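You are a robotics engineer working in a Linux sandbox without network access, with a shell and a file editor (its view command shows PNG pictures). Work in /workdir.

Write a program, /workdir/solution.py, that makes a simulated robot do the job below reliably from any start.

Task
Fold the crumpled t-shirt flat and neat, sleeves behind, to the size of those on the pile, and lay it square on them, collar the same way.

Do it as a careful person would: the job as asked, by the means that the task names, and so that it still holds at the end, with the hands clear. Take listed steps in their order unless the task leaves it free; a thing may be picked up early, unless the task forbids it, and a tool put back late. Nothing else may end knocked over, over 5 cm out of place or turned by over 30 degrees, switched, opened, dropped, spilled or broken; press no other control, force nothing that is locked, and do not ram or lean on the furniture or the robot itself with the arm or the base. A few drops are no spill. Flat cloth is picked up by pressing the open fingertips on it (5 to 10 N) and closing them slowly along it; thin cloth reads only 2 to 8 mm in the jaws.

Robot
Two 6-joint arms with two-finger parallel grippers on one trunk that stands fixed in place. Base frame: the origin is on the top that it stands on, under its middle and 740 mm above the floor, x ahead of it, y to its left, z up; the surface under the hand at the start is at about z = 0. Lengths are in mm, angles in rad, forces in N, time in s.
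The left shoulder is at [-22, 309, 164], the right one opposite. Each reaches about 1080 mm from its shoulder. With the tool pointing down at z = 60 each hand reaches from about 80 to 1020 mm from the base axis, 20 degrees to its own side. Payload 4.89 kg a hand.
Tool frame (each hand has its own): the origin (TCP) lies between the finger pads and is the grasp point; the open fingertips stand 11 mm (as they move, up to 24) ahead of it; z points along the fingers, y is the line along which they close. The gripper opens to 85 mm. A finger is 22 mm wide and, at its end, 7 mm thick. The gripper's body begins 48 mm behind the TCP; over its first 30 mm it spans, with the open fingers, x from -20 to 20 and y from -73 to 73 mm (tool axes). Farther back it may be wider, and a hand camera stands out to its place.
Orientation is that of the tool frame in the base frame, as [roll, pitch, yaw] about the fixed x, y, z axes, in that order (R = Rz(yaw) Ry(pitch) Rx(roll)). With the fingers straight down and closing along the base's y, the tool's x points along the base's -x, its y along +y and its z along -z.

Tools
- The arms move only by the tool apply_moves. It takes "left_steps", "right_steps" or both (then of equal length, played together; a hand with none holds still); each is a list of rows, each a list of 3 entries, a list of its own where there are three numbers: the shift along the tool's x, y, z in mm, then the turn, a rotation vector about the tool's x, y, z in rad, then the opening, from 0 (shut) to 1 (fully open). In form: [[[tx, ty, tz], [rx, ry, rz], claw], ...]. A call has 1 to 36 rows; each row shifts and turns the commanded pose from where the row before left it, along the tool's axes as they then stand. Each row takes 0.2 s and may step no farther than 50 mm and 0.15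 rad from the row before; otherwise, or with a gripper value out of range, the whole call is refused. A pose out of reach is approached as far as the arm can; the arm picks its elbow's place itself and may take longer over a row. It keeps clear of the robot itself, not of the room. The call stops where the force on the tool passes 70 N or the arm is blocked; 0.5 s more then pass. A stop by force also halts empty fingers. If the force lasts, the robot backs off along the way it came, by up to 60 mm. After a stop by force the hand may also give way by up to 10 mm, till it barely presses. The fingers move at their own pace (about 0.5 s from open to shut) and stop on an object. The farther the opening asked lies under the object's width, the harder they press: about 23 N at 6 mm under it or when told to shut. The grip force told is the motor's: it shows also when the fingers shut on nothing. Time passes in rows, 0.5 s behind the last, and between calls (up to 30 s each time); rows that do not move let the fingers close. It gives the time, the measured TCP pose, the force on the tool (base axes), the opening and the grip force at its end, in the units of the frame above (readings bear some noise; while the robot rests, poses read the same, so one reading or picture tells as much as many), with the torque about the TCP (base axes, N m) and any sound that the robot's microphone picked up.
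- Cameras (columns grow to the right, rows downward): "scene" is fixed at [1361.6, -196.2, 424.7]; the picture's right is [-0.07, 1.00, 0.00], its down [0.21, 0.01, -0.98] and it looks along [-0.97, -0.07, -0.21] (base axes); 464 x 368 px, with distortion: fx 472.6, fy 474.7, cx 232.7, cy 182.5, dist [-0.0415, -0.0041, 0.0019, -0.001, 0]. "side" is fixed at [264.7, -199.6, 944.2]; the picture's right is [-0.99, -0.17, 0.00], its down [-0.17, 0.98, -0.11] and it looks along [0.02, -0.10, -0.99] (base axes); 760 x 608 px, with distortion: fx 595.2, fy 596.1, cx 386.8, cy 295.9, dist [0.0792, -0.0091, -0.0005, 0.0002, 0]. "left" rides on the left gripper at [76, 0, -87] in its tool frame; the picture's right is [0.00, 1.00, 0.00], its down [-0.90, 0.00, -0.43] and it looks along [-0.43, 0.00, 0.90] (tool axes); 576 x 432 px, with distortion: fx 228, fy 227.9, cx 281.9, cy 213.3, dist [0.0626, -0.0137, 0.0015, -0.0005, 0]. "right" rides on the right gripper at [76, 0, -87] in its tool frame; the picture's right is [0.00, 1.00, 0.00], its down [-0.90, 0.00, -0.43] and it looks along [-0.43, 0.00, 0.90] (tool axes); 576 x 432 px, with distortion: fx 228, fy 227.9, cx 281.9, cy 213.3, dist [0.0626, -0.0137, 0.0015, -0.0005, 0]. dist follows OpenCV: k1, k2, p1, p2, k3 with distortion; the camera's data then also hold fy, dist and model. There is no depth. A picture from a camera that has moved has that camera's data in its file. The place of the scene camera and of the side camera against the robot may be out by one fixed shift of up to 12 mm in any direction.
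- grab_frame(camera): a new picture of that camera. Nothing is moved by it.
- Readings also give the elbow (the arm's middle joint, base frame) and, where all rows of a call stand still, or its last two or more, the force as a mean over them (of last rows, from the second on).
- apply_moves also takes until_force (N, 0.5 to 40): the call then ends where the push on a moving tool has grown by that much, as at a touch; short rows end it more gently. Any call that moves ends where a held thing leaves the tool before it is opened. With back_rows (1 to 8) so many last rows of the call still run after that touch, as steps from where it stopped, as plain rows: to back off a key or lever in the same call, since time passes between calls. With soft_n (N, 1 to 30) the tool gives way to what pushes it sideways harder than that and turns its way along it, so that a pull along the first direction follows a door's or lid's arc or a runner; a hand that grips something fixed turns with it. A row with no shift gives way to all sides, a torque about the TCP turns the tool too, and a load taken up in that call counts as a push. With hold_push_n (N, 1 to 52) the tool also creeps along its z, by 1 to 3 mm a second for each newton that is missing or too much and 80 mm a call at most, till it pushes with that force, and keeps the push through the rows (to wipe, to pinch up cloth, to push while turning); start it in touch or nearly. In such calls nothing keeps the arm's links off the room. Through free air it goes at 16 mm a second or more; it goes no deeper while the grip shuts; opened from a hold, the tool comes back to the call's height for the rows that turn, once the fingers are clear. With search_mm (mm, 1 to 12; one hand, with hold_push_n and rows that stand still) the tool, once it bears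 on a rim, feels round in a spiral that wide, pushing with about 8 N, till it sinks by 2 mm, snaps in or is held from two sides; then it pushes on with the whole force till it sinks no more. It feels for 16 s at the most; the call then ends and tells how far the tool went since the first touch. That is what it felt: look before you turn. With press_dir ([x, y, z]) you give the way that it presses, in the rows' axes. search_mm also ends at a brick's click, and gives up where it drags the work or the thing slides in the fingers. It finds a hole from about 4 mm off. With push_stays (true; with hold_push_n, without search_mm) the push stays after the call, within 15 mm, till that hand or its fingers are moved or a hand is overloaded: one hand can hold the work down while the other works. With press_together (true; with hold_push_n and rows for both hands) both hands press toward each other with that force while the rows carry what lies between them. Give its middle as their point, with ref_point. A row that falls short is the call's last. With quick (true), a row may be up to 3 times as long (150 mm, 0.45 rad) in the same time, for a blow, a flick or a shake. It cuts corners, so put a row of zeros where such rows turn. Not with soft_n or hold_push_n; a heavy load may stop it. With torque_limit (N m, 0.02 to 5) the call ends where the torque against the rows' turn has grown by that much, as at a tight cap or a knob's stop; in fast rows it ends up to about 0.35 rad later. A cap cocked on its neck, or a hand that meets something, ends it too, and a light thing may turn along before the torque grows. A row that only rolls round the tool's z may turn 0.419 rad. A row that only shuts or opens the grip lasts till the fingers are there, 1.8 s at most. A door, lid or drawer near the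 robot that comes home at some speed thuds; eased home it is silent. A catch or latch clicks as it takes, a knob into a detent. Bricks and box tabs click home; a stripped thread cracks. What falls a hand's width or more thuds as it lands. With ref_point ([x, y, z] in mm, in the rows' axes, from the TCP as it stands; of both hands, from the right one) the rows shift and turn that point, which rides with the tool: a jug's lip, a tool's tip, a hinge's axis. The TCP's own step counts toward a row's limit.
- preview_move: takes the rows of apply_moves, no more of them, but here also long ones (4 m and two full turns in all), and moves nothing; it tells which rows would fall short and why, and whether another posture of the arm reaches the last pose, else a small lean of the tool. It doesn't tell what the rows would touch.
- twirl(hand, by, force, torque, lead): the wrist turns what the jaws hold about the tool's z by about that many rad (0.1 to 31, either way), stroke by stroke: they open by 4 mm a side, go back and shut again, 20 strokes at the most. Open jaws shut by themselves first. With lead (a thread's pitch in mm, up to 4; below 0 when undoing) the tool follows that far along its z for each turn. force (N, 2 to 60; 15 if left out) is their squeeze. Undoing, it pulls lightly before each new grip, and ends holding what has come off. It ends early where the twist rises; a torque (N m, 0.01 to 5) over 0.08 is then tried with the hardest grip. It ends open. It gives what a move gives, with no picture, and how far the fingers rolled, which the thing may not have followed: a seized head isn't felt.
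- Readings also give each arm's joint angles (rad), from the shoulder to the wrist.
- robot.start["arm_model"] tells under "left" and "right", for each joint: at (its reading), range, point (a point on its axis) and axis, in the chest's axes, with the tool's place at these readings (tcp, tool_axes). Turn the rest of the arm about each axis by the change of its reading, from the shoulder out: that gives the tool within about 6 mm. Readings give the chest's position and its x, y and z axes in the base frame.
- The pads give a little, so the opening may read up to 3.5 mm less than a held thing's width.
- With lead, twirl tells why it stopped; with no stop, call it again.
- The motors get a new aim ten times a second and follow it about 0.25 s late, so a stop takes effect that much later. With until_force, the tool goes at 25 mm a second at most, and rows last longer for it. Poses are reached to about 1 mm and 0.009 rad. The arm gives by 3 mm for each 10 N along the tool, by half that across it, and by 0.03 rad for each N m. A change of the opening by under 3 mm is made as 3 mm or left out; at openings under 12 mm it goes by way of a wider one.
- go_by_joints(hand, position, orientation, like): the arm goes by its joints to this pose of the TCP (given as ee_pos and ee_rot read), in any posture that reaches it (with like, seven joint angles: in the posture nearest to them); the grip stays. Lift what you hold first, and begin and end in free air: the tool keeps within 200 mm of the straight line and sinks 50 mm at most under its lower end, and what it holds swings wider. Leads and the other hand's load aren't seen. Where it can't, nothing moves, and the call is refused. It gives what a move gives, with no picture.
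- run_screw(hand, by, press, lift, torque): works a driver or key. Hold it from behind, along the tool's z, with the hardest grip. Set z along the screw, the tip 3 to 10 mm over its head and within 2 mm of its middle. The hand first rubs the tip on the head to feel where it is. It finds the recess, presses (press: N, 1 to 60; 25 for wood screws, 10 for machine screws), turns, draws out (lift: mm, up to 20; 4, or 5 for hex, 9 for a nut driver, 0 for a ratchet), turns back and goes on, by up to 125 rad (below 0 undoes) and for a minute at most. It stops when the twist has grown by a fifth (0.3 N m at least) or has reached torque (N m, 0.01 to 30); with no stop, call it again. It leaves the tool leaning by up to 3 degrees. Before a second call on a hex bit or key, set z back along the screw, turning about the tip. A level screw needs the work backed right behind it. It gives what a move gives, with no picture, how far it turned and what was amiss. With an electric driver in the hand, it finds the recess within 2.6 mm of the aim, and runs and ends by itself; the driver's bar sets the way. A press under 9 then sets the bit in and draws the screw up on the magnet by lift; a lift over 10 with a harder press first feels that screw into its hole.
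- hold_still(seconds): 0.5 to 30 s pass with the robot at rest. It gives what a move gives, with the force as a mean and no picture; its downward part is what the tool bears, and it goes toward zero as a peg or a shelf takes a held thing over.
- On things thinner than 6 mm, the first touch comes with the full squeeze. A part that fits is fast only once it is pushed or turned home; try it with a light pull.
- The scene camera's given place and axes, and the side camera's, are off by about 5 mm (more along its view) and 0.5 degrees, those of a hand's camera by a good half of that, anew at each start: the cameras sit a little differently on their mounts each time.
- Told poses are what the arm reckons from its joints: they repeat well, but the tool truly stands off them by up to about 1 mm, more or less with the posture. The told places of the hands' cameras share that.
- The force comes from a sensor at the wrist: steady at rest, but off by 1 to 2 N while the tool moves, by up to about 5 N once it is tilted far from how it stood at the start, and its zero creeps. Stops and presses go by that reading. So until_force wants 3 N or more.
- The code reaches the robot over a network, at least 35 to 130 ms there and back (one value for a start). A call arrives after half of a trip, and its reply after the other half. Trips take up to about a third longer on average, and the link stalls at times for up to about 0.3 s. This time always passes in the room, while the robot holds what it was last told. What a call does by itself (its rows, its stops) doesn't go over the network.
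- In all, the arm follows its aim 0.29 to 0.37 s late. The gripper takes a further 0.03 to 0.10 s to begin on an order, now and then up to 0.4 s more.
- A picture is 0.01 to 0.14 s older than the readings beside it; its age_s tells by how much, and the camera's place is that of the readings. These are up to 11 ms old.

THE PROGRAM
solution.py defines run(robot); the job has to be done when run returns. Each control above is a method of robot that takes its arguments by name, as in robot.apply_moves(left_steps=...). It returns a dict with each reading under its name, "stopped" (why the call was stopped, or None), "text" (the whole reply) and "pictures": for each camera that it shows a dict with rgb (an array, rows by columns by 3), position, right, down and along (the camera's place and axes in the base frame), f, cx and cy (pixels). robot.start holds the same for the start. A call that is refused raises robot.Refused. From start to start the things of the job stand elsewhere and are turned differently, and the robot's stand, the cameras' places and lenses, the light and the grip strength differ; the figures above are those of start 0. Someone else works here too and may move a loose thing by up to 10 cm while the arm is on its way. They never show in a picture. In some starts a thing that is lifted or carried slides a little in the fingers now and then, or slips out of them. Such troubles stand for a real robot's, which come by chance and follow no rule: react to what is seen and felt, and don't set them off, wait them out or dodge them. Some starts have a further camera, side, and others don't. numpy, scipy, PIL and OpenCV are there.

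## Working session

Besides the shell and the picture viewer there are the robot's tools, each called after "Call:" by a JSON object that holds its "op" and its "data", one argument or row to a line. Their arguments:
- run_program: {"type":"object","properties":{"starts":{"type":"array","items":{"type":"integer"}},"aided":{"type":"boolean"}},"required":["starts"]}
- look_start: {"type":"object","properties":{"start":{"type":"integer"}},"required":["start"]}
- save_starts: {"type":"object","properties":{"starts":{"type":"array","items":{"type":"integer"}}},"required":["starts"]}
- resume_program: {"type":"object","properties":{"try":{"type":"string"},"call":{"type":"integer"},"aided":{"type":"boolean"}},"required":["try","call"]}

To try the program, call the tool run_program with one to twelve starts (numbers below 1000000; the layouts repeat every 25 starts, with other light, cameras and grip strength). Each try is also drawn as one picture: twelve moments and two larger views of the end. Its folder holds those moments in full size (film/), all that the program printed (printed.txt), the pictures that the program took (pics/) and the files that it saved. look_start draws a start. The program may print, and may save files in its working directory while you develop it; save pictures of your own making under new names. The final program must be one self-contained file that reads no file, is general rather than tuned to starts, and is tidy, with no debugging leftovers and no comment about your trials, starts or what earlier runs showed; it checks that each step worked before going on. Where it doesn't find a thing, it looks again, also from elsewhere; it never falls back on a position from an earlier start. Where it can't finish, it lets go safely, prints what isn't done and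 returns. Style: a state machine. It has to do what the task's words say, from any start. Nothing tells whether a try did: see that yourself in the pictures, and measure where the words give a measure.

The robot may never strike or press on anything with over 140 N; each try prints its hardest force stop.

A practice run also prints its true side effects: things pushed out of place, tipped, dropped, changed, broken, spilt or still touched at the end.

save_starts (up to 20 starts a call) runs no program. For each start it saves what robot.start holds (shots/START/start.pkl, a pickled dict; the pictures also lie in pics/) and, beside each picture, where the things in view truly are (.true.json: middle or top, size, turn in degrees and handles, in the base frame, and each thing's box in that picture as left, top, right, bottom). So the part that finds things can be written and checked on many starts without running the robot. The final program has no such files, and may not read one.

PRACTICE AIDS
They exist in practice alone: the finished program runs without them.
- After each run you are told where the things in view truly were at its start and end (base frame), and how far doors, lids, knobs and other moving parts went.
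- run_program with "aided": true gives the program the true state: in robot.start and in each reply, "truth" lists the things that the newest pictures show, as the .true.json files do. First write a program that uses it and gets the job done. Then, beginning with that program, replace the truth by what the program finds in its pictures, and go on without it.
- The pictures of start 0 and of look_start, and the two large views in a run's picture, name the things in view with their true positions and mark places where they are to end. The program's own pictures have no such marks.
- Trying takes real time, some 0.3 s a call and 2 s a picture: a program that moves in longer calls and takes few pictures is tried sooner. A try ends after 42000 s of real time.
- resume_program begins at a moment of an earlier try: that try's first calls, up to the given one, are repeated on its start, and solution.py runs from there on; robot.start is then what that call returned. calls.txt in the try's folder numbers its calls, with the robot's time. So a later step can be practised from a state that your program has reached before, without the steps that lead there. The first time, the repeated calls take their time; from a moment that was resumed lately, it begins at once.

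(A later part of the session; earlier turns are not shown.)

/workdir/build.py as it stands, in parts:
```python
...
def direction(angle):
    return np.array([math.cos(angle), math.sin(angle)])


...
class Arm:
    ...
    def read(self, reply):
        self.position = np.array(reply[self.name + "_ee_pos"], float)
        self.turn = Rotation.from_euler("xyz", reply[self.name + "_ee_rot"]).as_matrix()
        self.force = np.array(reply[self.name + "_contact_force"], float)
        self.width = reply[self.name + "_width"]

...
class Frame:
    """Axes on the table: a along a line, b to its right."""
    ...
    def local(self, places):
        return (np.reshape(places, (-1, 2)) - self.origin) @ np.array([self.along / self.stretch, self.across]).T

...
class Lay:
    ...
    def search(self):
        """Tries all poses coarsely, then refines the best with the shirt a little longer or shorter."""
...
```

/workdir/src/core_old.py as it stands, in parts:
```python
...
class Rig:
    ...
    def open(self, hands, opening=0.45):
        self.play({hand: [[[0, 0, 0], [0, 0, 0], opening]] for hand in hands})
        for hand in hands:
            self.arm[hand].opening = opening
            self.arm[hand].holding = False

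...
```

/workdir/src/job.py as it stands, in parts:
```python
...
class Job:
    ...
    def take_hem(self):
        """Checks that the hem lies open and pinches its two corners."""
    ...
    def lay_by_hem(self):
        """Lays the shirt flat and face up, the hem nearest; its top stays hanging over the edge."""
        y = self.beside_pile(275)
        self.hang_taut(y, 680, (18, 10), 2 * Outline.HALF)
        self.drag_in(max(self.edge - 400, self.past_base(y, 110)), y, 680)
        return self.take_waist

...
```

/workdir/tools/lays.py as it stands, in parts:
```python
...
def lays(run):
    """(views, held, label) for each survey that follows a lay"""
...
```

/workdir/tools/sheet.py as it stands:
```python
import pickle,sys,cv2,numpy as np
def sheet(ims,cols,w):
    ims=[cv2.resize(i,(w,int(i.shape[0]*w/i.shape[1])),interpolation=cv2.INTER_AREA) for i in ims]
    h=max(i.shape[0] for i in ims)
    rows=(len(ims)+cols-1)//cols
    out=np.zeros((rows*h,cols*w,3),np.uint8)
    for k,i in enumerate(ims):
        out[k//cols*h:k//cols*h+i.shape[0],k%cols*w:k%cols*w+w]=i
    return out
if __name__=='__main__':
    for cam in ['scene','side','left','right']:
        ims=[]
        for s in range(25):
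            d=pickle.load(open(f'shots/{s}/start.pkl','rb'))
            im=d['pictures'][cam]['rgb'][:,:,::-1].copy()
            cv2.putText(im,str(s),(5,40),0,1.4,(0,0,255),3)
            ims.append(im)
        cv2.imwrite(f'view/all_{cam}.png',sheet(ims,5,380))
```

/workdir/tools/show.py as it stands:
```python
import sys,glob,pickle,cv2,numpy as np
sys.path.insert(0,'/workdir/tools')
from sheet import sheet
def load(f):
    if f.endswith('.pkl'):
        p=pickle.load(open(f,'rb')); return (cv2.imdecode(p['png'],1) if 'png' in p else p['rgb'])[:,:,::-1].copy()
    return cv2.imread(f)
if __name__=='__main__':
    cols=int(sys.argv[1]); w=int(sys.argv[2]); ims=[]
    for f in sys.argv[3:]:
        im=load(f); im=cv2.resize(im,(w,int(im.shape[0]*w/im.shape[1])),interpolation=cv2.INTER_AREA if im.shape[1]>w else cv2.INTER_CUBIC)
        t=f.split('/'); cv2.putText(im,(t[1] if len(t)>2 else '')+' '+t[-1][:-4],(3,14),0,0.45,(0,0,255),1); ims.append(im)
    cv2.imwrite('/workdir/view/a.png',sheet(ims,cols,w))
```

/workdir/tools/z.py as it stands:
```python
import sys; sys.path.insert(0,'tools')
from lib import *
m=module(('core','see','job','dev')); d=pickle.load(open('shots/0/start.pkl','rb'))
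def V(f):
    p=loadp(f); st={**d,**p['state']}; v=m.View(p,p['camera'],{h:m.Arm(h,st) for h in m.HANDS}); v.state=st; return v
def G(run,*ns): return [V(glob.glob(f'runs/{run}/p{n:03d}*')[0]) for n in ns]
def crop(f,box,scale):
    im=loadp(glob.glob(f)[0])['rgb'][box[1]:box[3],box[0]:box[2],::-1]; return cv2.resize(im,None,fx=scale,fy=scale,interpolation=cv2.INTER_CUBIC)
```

View /workdir/view/a.png

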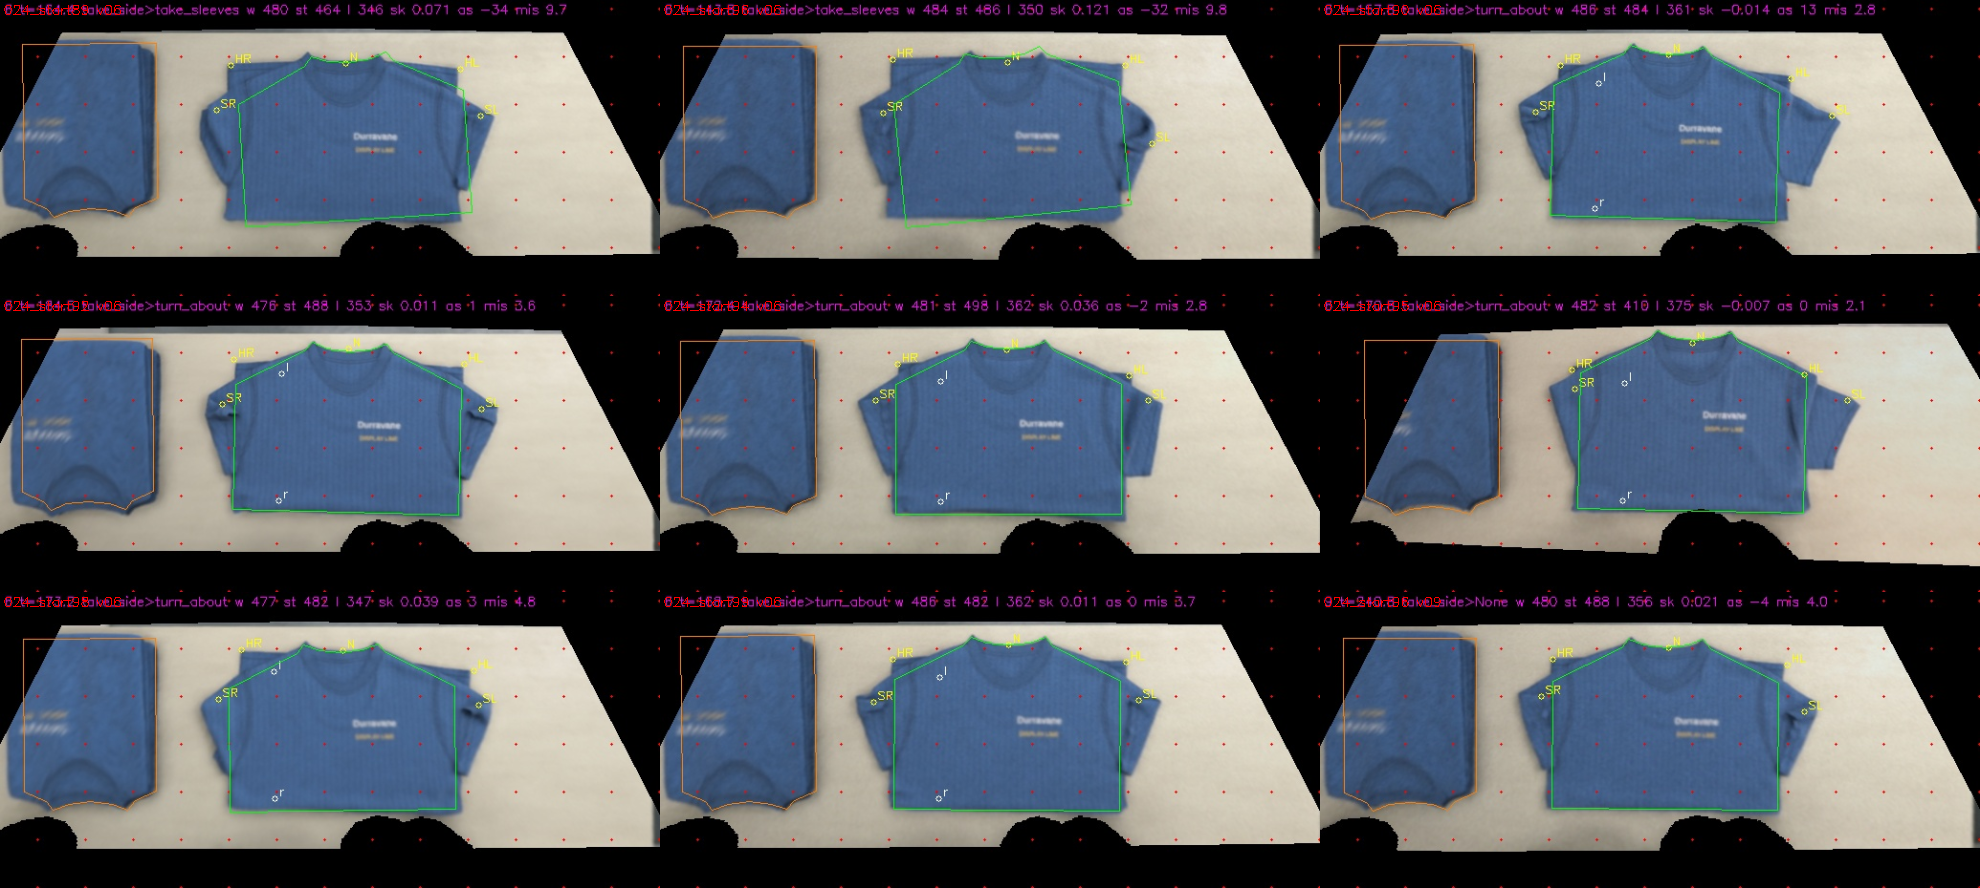

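```bash
cd /workdir; cat > tools/t46.py <<'E'
exec(open('tools/lays.py').read())
import ast
for run in sys.argv[1:]:
    log=open(f'runs/{run}/log.txt').read()
    for blk in re.findall(r'-- take_hem(?:(?!-- take_hem).)*?-- lay_by_hem.*?take_side>[^\n]*',log,re.S):
        if 'recover' in blk: continue
        hem=re.findall(r'take_hem n=\d+ push L\[(\S+) (\S+) \S+\] w(\S+).*R\[(\S+) (\S+) \S+\] w(\S+)',blk)
        th=ast.literal_eval(re.findall(r'pic \d+ right take_hem (.*)',blk)[-1])[0]
        lay=re.findall(r'lay_by_hem n=\d+ +L\[(\S+) (\S+) \S+\].*R\[(\S+) (\S+) \S+\]',blk)[-1]
        tw=ast.literal_eval(re.findall(r'pic \d+ left take_waist (.*)',blk)[-1])[0]
        rows=re.findall(r'take_waist n=\d+ push L\[(\S+) (\S+) \S+\].*R\[(\S+) (\S+) \S+\]',blk)
        t=ast.literal_eval(re.findall(r'pic \d+ left take_side (.*)',blk)[-1])[0]
        g=re.search(r'fold \[ *(\S+) +(\S+) *\] (\S+)',blk); fo=m.Frame((float(g[1]),float(g[2])),m.direction(math.radians(float(g[3]))))
        loc=fo.local(np.array(t)[:,:2]).round()
        h=np.array(hem[-1],float); c=np.array(sorted([x[:2] for x in th[:2]],key=lambda p:-p[1]),float); fr=m.Frame(c[0],-(c[0]-c[1])[::-1]*[1,-1])
        print(run[-2:],'hem d',fr.local([h[:2],h[3:5]])[:,0].round(),'w',h[2],h[5],len(hem),'| lay',lay[0],lay[2],'true hem x',[x[0] for x in tw[:2]],'Nz',tw[4][2],'| waist',rows[-1][0],rows[-1][2],len(rows),'| hem a',loc[:2,0],'L',loc[4,0]+17,'Nb',loc[4,1],re.search(r'depths \[.*\]',blk)[0],re.search(r'l \d+ sk \S+',blk)[0])
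E
python tools/t46.py 023_start{75,77,80,83,87} 024_start{89,90,92,94,95,96,98,99}; cat tools/t40.py; python tools/t40.py runs/024_start{90,92,94,95,98,99} | cut -c1-330
```

```text
75 hem d [30. 15.] w 4.0 2.9 1 | lay 143 165 true hem x [157, 146] Nz -229 | waist 411 411 2 | hem a [295. 281.] L 376.0 Nb -5.0 depths [21. 22.] l 382 sk 0.032
77 hem d [22. 14.] w 3.9 4.4 1 | lay 151 171 true hem x [160, 151] Nz -229 | waist 421 420 2 | hem a [296. 280.] L 376.0 Nb -14.0 depths [21. 21.] l 380 sk 0.036
80 hem d [27. 27.] w 5.9 3.2 2 | lay 146 166 true hem x [182, 160] Nz -200 | waist 408 410 2 | hem a [309. 306.] L 354.0 Nb -5.0 depths [27. 26.] l 356 sk 0.021
83 hem d [ 9. 25.] w 2.8 3.6 1 | lay 148 167 true hem x [121, 154] Nz -221 | waist 413 413 2 | hem a [284. 292.] L 378.0 Nb 9.0 depths [21. 21.] l 382 sk -0.050
87 hem d [12. 22.] w 3.5 4.0 1 | lay 149 170 true hem x [131, 160] Nz -228 | waist 420 420 3 | hem a [294. 291.] L 383.0 Nb -13.0 depths [20. 21.] l 378 sk 0.050
89 hem d [20. 28.] w 5.5 3.2 1 | lay 151 170 true hem x [142, 167] Nz -219 | waist 440 436 2 | hem a [322. 318.] L 345.0 Nb 3.0 depths [21. 21.] l 346 sk 0.071
90 hem d [27. 28.] w 4.1 3.5 2 | lay 148 168 true hem x [156, 151] Nz -208 | waist 429 413 3 | hem a [318. 298.] L 360.0 Nb -7.0 depths [21. 41.] l 361 sk -0.014
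92 hem d [23. 19.] w 5.3 4.9 1 | lay 154 172 true hem x [166, 165] Nz -232 | waist 441 443 3 | hem a [312. 319.] L 360.0 Nb -6.0 depths [21. 21.] l 353 sk 0.011
94 hem d [24. 26.] w 3.1 2.8 1 | lay 150 170 true hem x [164, 161] Nz -218 | waist 435 434 5 | hem a [306. 299.] L 361.0 Nb -16.0 depths [21. 21.] l 362 sk 0.036
95 hem d [30. 21.] w 7.9 5.2 2 | lay 170 187 true hem x [306, 189] Nz -239 | waist 429 456 2 | hem a [293. 289.] L 369.0 Nb -1.0 depths [43. 21.] l 375 sk -0.007
96 hem d [29. 25.] w 3.2 3.2 1 | lay 151 170 true hem x [165, 158] Nz -220 | waist 440 437 2 | hem a [326. 325.] L 343.0 Nb 3.0 depths [21. 21.] l 350 sk 0.121
96 hem d [24. 17.] w 7.7 7.1 1 | lay 151 171 true hem x [165, 154] Nz -234 | waist 436 442 2 | hem a [308. 311.] L 355.0 Nb 2.0 depths [22. 20.] l 356 sk 0.021
98 hem d [28. 25.] w 2.9 5.2 1 | lay 147 167 true hem x [166, 149] Nz -217 | waist 440 433 3 | hem a [330. 300.] L 352.0 Nb -13.0 depths [20. 21.] l 347 sk 0.039
99 hem d [22. 26.] w 3.5 3.5 2 | lay 152 171 true hem x [139, 172] Nz -213 | waist 432 413 3 | hem a [312. 315.] L 363.0 Nb -4.0 depths [21. 42.] l 362 sk 0.011
import sys; sys.path.insert(0,'tools')
from z import *
import re,ast
def top(views,z,box,sc=2):
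    xs=np.arange(box[0],box[1],1/sc); ys=np.arange(box[2],box[3],1/sc)
    g=np.stack(np.broadcast_arrays(xs[:,None],ys[None,:],z),-1).astype('f4')
    u,v,ok=views.project(g)
    return cv2.remap(views.rgb,u.astype('f4'),v.astype('f4'),cv2.INTER_CUBIC)[:,:,::-1].copy()
ims=[]
for run in sys.argv[1:]:
    f=sorted(glob.glob(f'runs/{run}/p*_inspect_left.pkl'))
    if not f: continue
    v=V(f[-1]); log=open(f'runs/{run}/log.txt').read()
    t=ast.literal_eval(re.search(r'FINAL (.*)',log).group(1))
    py=244 if int(run.split('start')[1])%25 in(9,20) else 294
    box=(130,590,py-190,py+190); sc=1.25
    im=top(v,55.,box,sc)
    px=lambda p:(int((p[1]-box[2])*sc),int((p[0]-box[0])*sc))
    cv2.rectangle(im,px((347-186,py-143)),px((347+186,py+143)),(0,128,255),1)
    cv2.polylines(im,[np.array([px(c) for c in t['corners']])],True,(0,255,0),1)
    for n,c in zip(['HR','HL','SL','SR','N'],t['own_corners']+[t['neck']]):
        cv2.circle(im,px(c),3,(0,255,255),1); cv2.putText(im,n,px(c),0,0.4,(0,255,255),1)
    cv2.putText(im,run,(4,14),0,0.5,(255,0,255),1)
    print(run,{k:v for k,v in t.items() if k!='name'})
    print(re.findall(r'pile \[.*',log))
    ims.append(im)
from sheet import sheet
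cv2.imwrite('view/a.png',sheet(ims,4,ims[0].shape[1]))Traceback (most recent call last):
  File "/workdir/tools/t40.py", line 28, in <module>
    cv2.imwrite('view/a.png',sheet(ims,4,ims[0].shape[1]))
                                         ~~~^^^
IndexError: list index out of range
```

```bash
cd /workdir; python tools/t40.py 024_start{90,92,94,95,98,99} | cut -c1-330
```

```text
024_start90 {'centre': [355.0, 295.0, 49.0], 'corners': [[521.0, 169.0, 51.0], [514.0, 433.0, 64.0], [183.0, 429.0, 50.0], [192.0, 148.0, 55.0]], 'top_z': 81.0, 'own_corners': [[199.0, 226.0, 41.0], [228.0, 305.0, 41.0], [312.0, 227.0, 40.0], [303.0, 338.0, 49.0]], 'lies_open': 0.29, 'neck': [171.0, 293.0, 41.0]}
['pile [[343. 297.]] 0.6 279 364 top 38.0 edge 548.0', 'pile [[342. 296.]] 0.5 280 364 top 38.0 edge 548.0']
024_start92 {'centre': [361.0, 299.0, 50.0], 'corners': [[514.0, 162.0, 65.0], [524.0, 437.0, 54.0], [199.0, 437.0, 49.0], [199.0, 153.0, 53.0]], 'top_z': 75.0, 'own_corners': [[203.0, 250.0, 41.0], [219.0, 326.0, 41.0], [328.0, 241.0, 40.0], [305.0, 357.0, 49.0]], 'lies_open': 0.28, 'neck': [182.0, 296.0, 41.0]}
['pile [[352. 296.]] 0.3 275 360 top 38.7 edge 554.0', 'pile [[351. 296.]] 0.4 275 358 top 38.7 edge 554.0']
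024_start94 {'centre': [373.0, 296.0, 49.0], 'corners': [[520.0, 157.0, 66.0], [545.0, 436.0, 54.0], [206.0, 432.0, 50.0], [199.0, 152.0, 51.0]], 'top_z': 75.0, 'own_corners': [[209.0, 234.0, 41.0], [257.0, 311.0, 41.0], [347.0, 238.0, 40.0], [307.0, 353.0, 49.0]], 'lies_open': 0.29, 'neck': [186.0, 297.0, 41.0]}
['pile [[343. 294.]] 0.7 280 364 top 38.4 edge 546.0', 'pile [[343. 295.]] 0.6 280 365 top 38.4 edge 546.0']
024_start95 {'centre': [366.0, 244.0, 49.0], 'corners': [[526.0, 110.0, 67.0], [530.0, 374.0, 57.0], [188.0, 381.0, 48.0], [195.0, 97.0, 48.0]], 'top_z': 76.0, 'own_corners': [[226.0, 212.0, 41.0], [239.0, 280.0, 41.0], [318.0, 179.0, 40.0], [305.0, 304.0, 48.0]], 'lies_open': 0.3, 'neck': [175.0, 246.0, 41.0]}
['pile [[343. 245.]] 0.2 280 365 top 39.4 edge 550.0', 'pile [[343. 245.]] 0.3 280 365 top 39.4 edge 550.0']
024_start98 {'centre': [356.0, 294.0, 49.0], 'corners': [[514.0, 155.0, 63.0], [514.0, 429.0, 60.0], [198.0, 432.0, 50.0], [186.0, 150.0, 53.0]], 'top_z': 88.0, 'own_corners': [[178.0, 208.0, 41.0], [225.0, 298.0, 41.0], [315.0, 234.0, 40.0], [305.0, 345.0, 49.0]], 'lies_open': 0.28, 'neck': [178.0, 287.0, 45.0]}
['pile [[343. 291.]] 0.4 276 359 top 38.4 edge 546.0', 'pile [[342. 291.]] 0.4 276 359 top 38.4 edge 546.0']
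024_start99 {'centre': [360.0, 295.0, 50.0], 'corners': [[517.0, 161.0, 64.0], [524.0, 430.0, 46.0], [198.0, 433.0, 48.0], [196.0, 148.0, 53.0]], 'top_z': 80.0, 'own_corners': [[205.0, 238.0, 41.0], [221.0, 320.0, 41.0], [331.0, 237.0, 40.0], [300.0, 351.0, 49.0]], 'lies_open': 0.29, 'neck': [178.0, 293.0, 41.0]}
['pile [[345. 294.]] 0.5 280 365 top 37.2 edge 552.0', 'pile [[345. 294.]] 0.7 280 365 top 37.2 edge 552.0']
```

View /workdir/view/a.png

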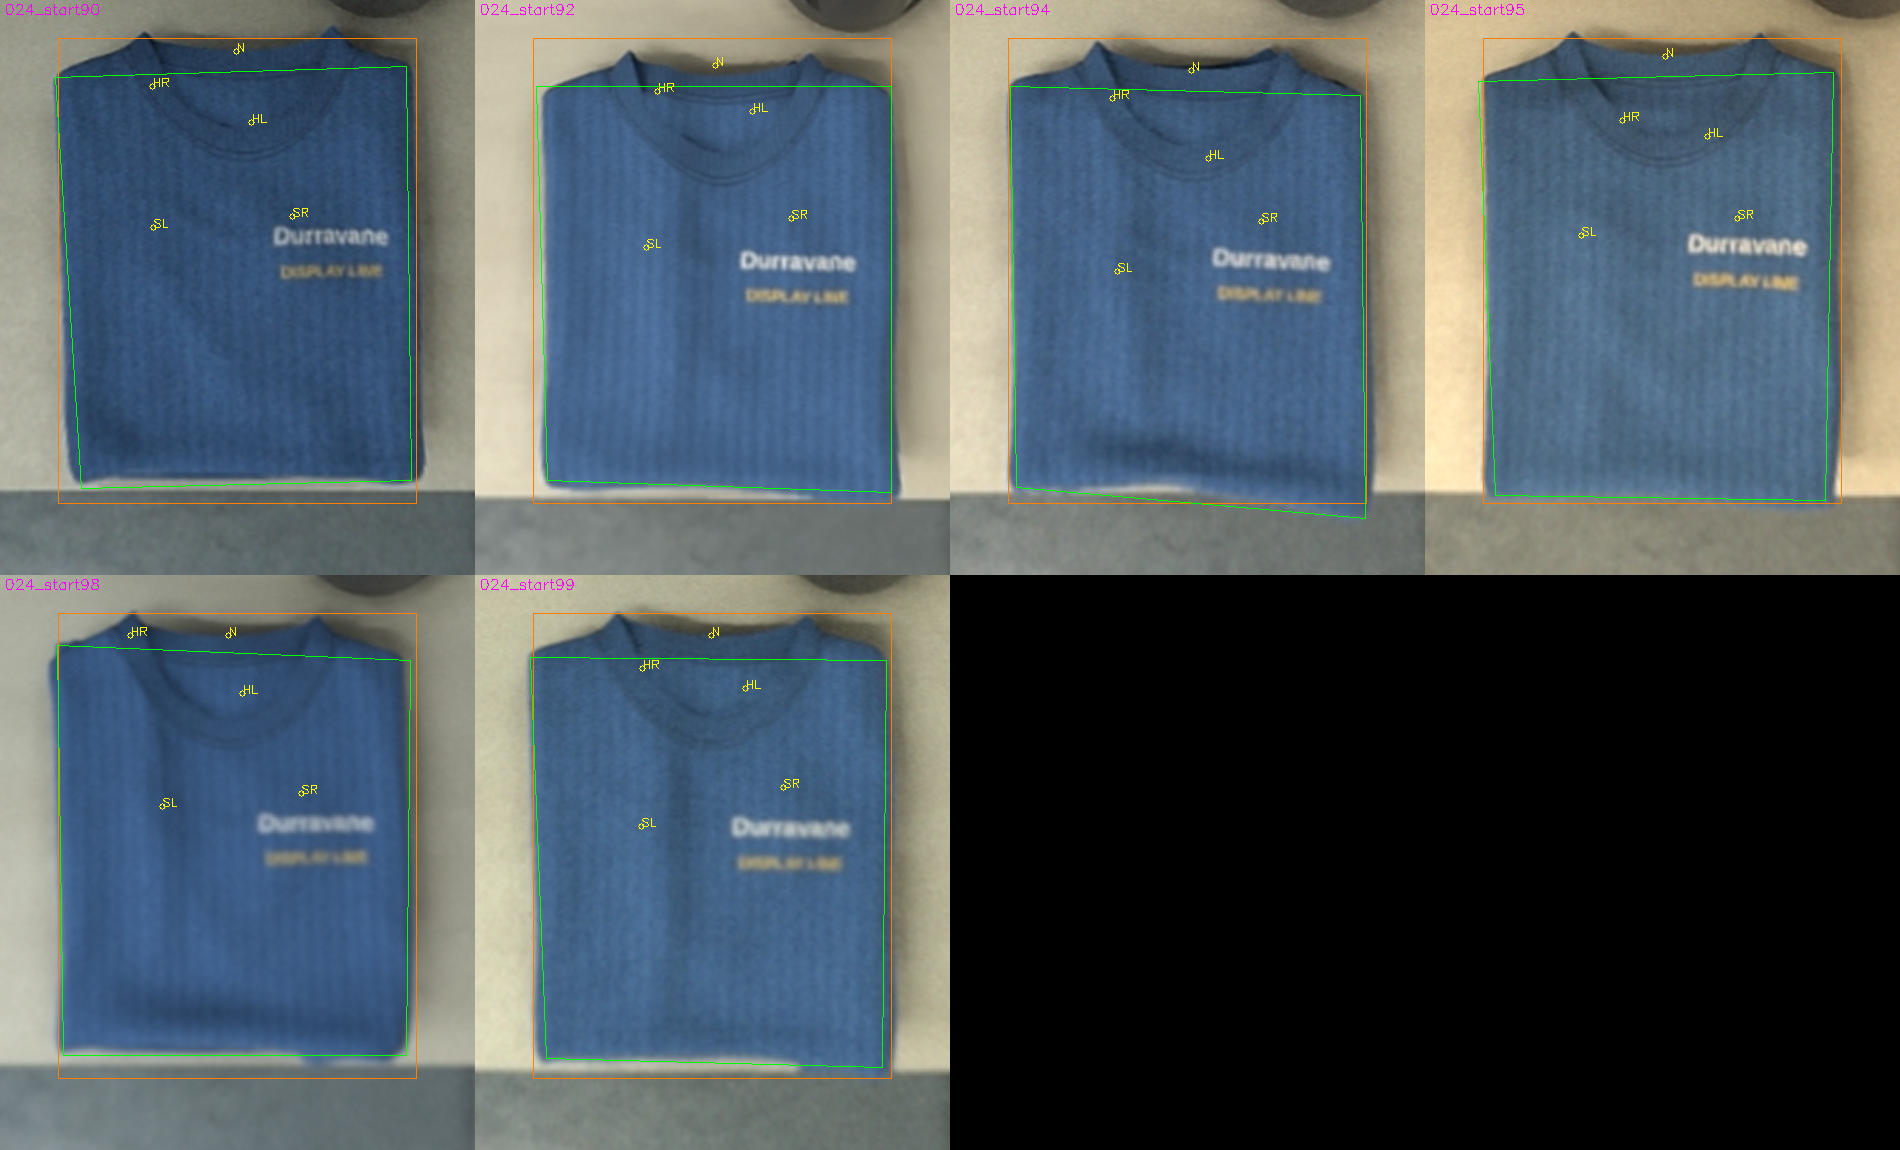

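```bash
cd /workdir; python tools/show.py 4 495 runs/024_start88/v0[1-9].jpg runs/024_start88/v1[01].jpg runs/024_start97/v0[1-9].jpg  runs/024_start93/v0[1-9].jpg runs/024_start93/v10.jpg
```

```text
(no output)
```

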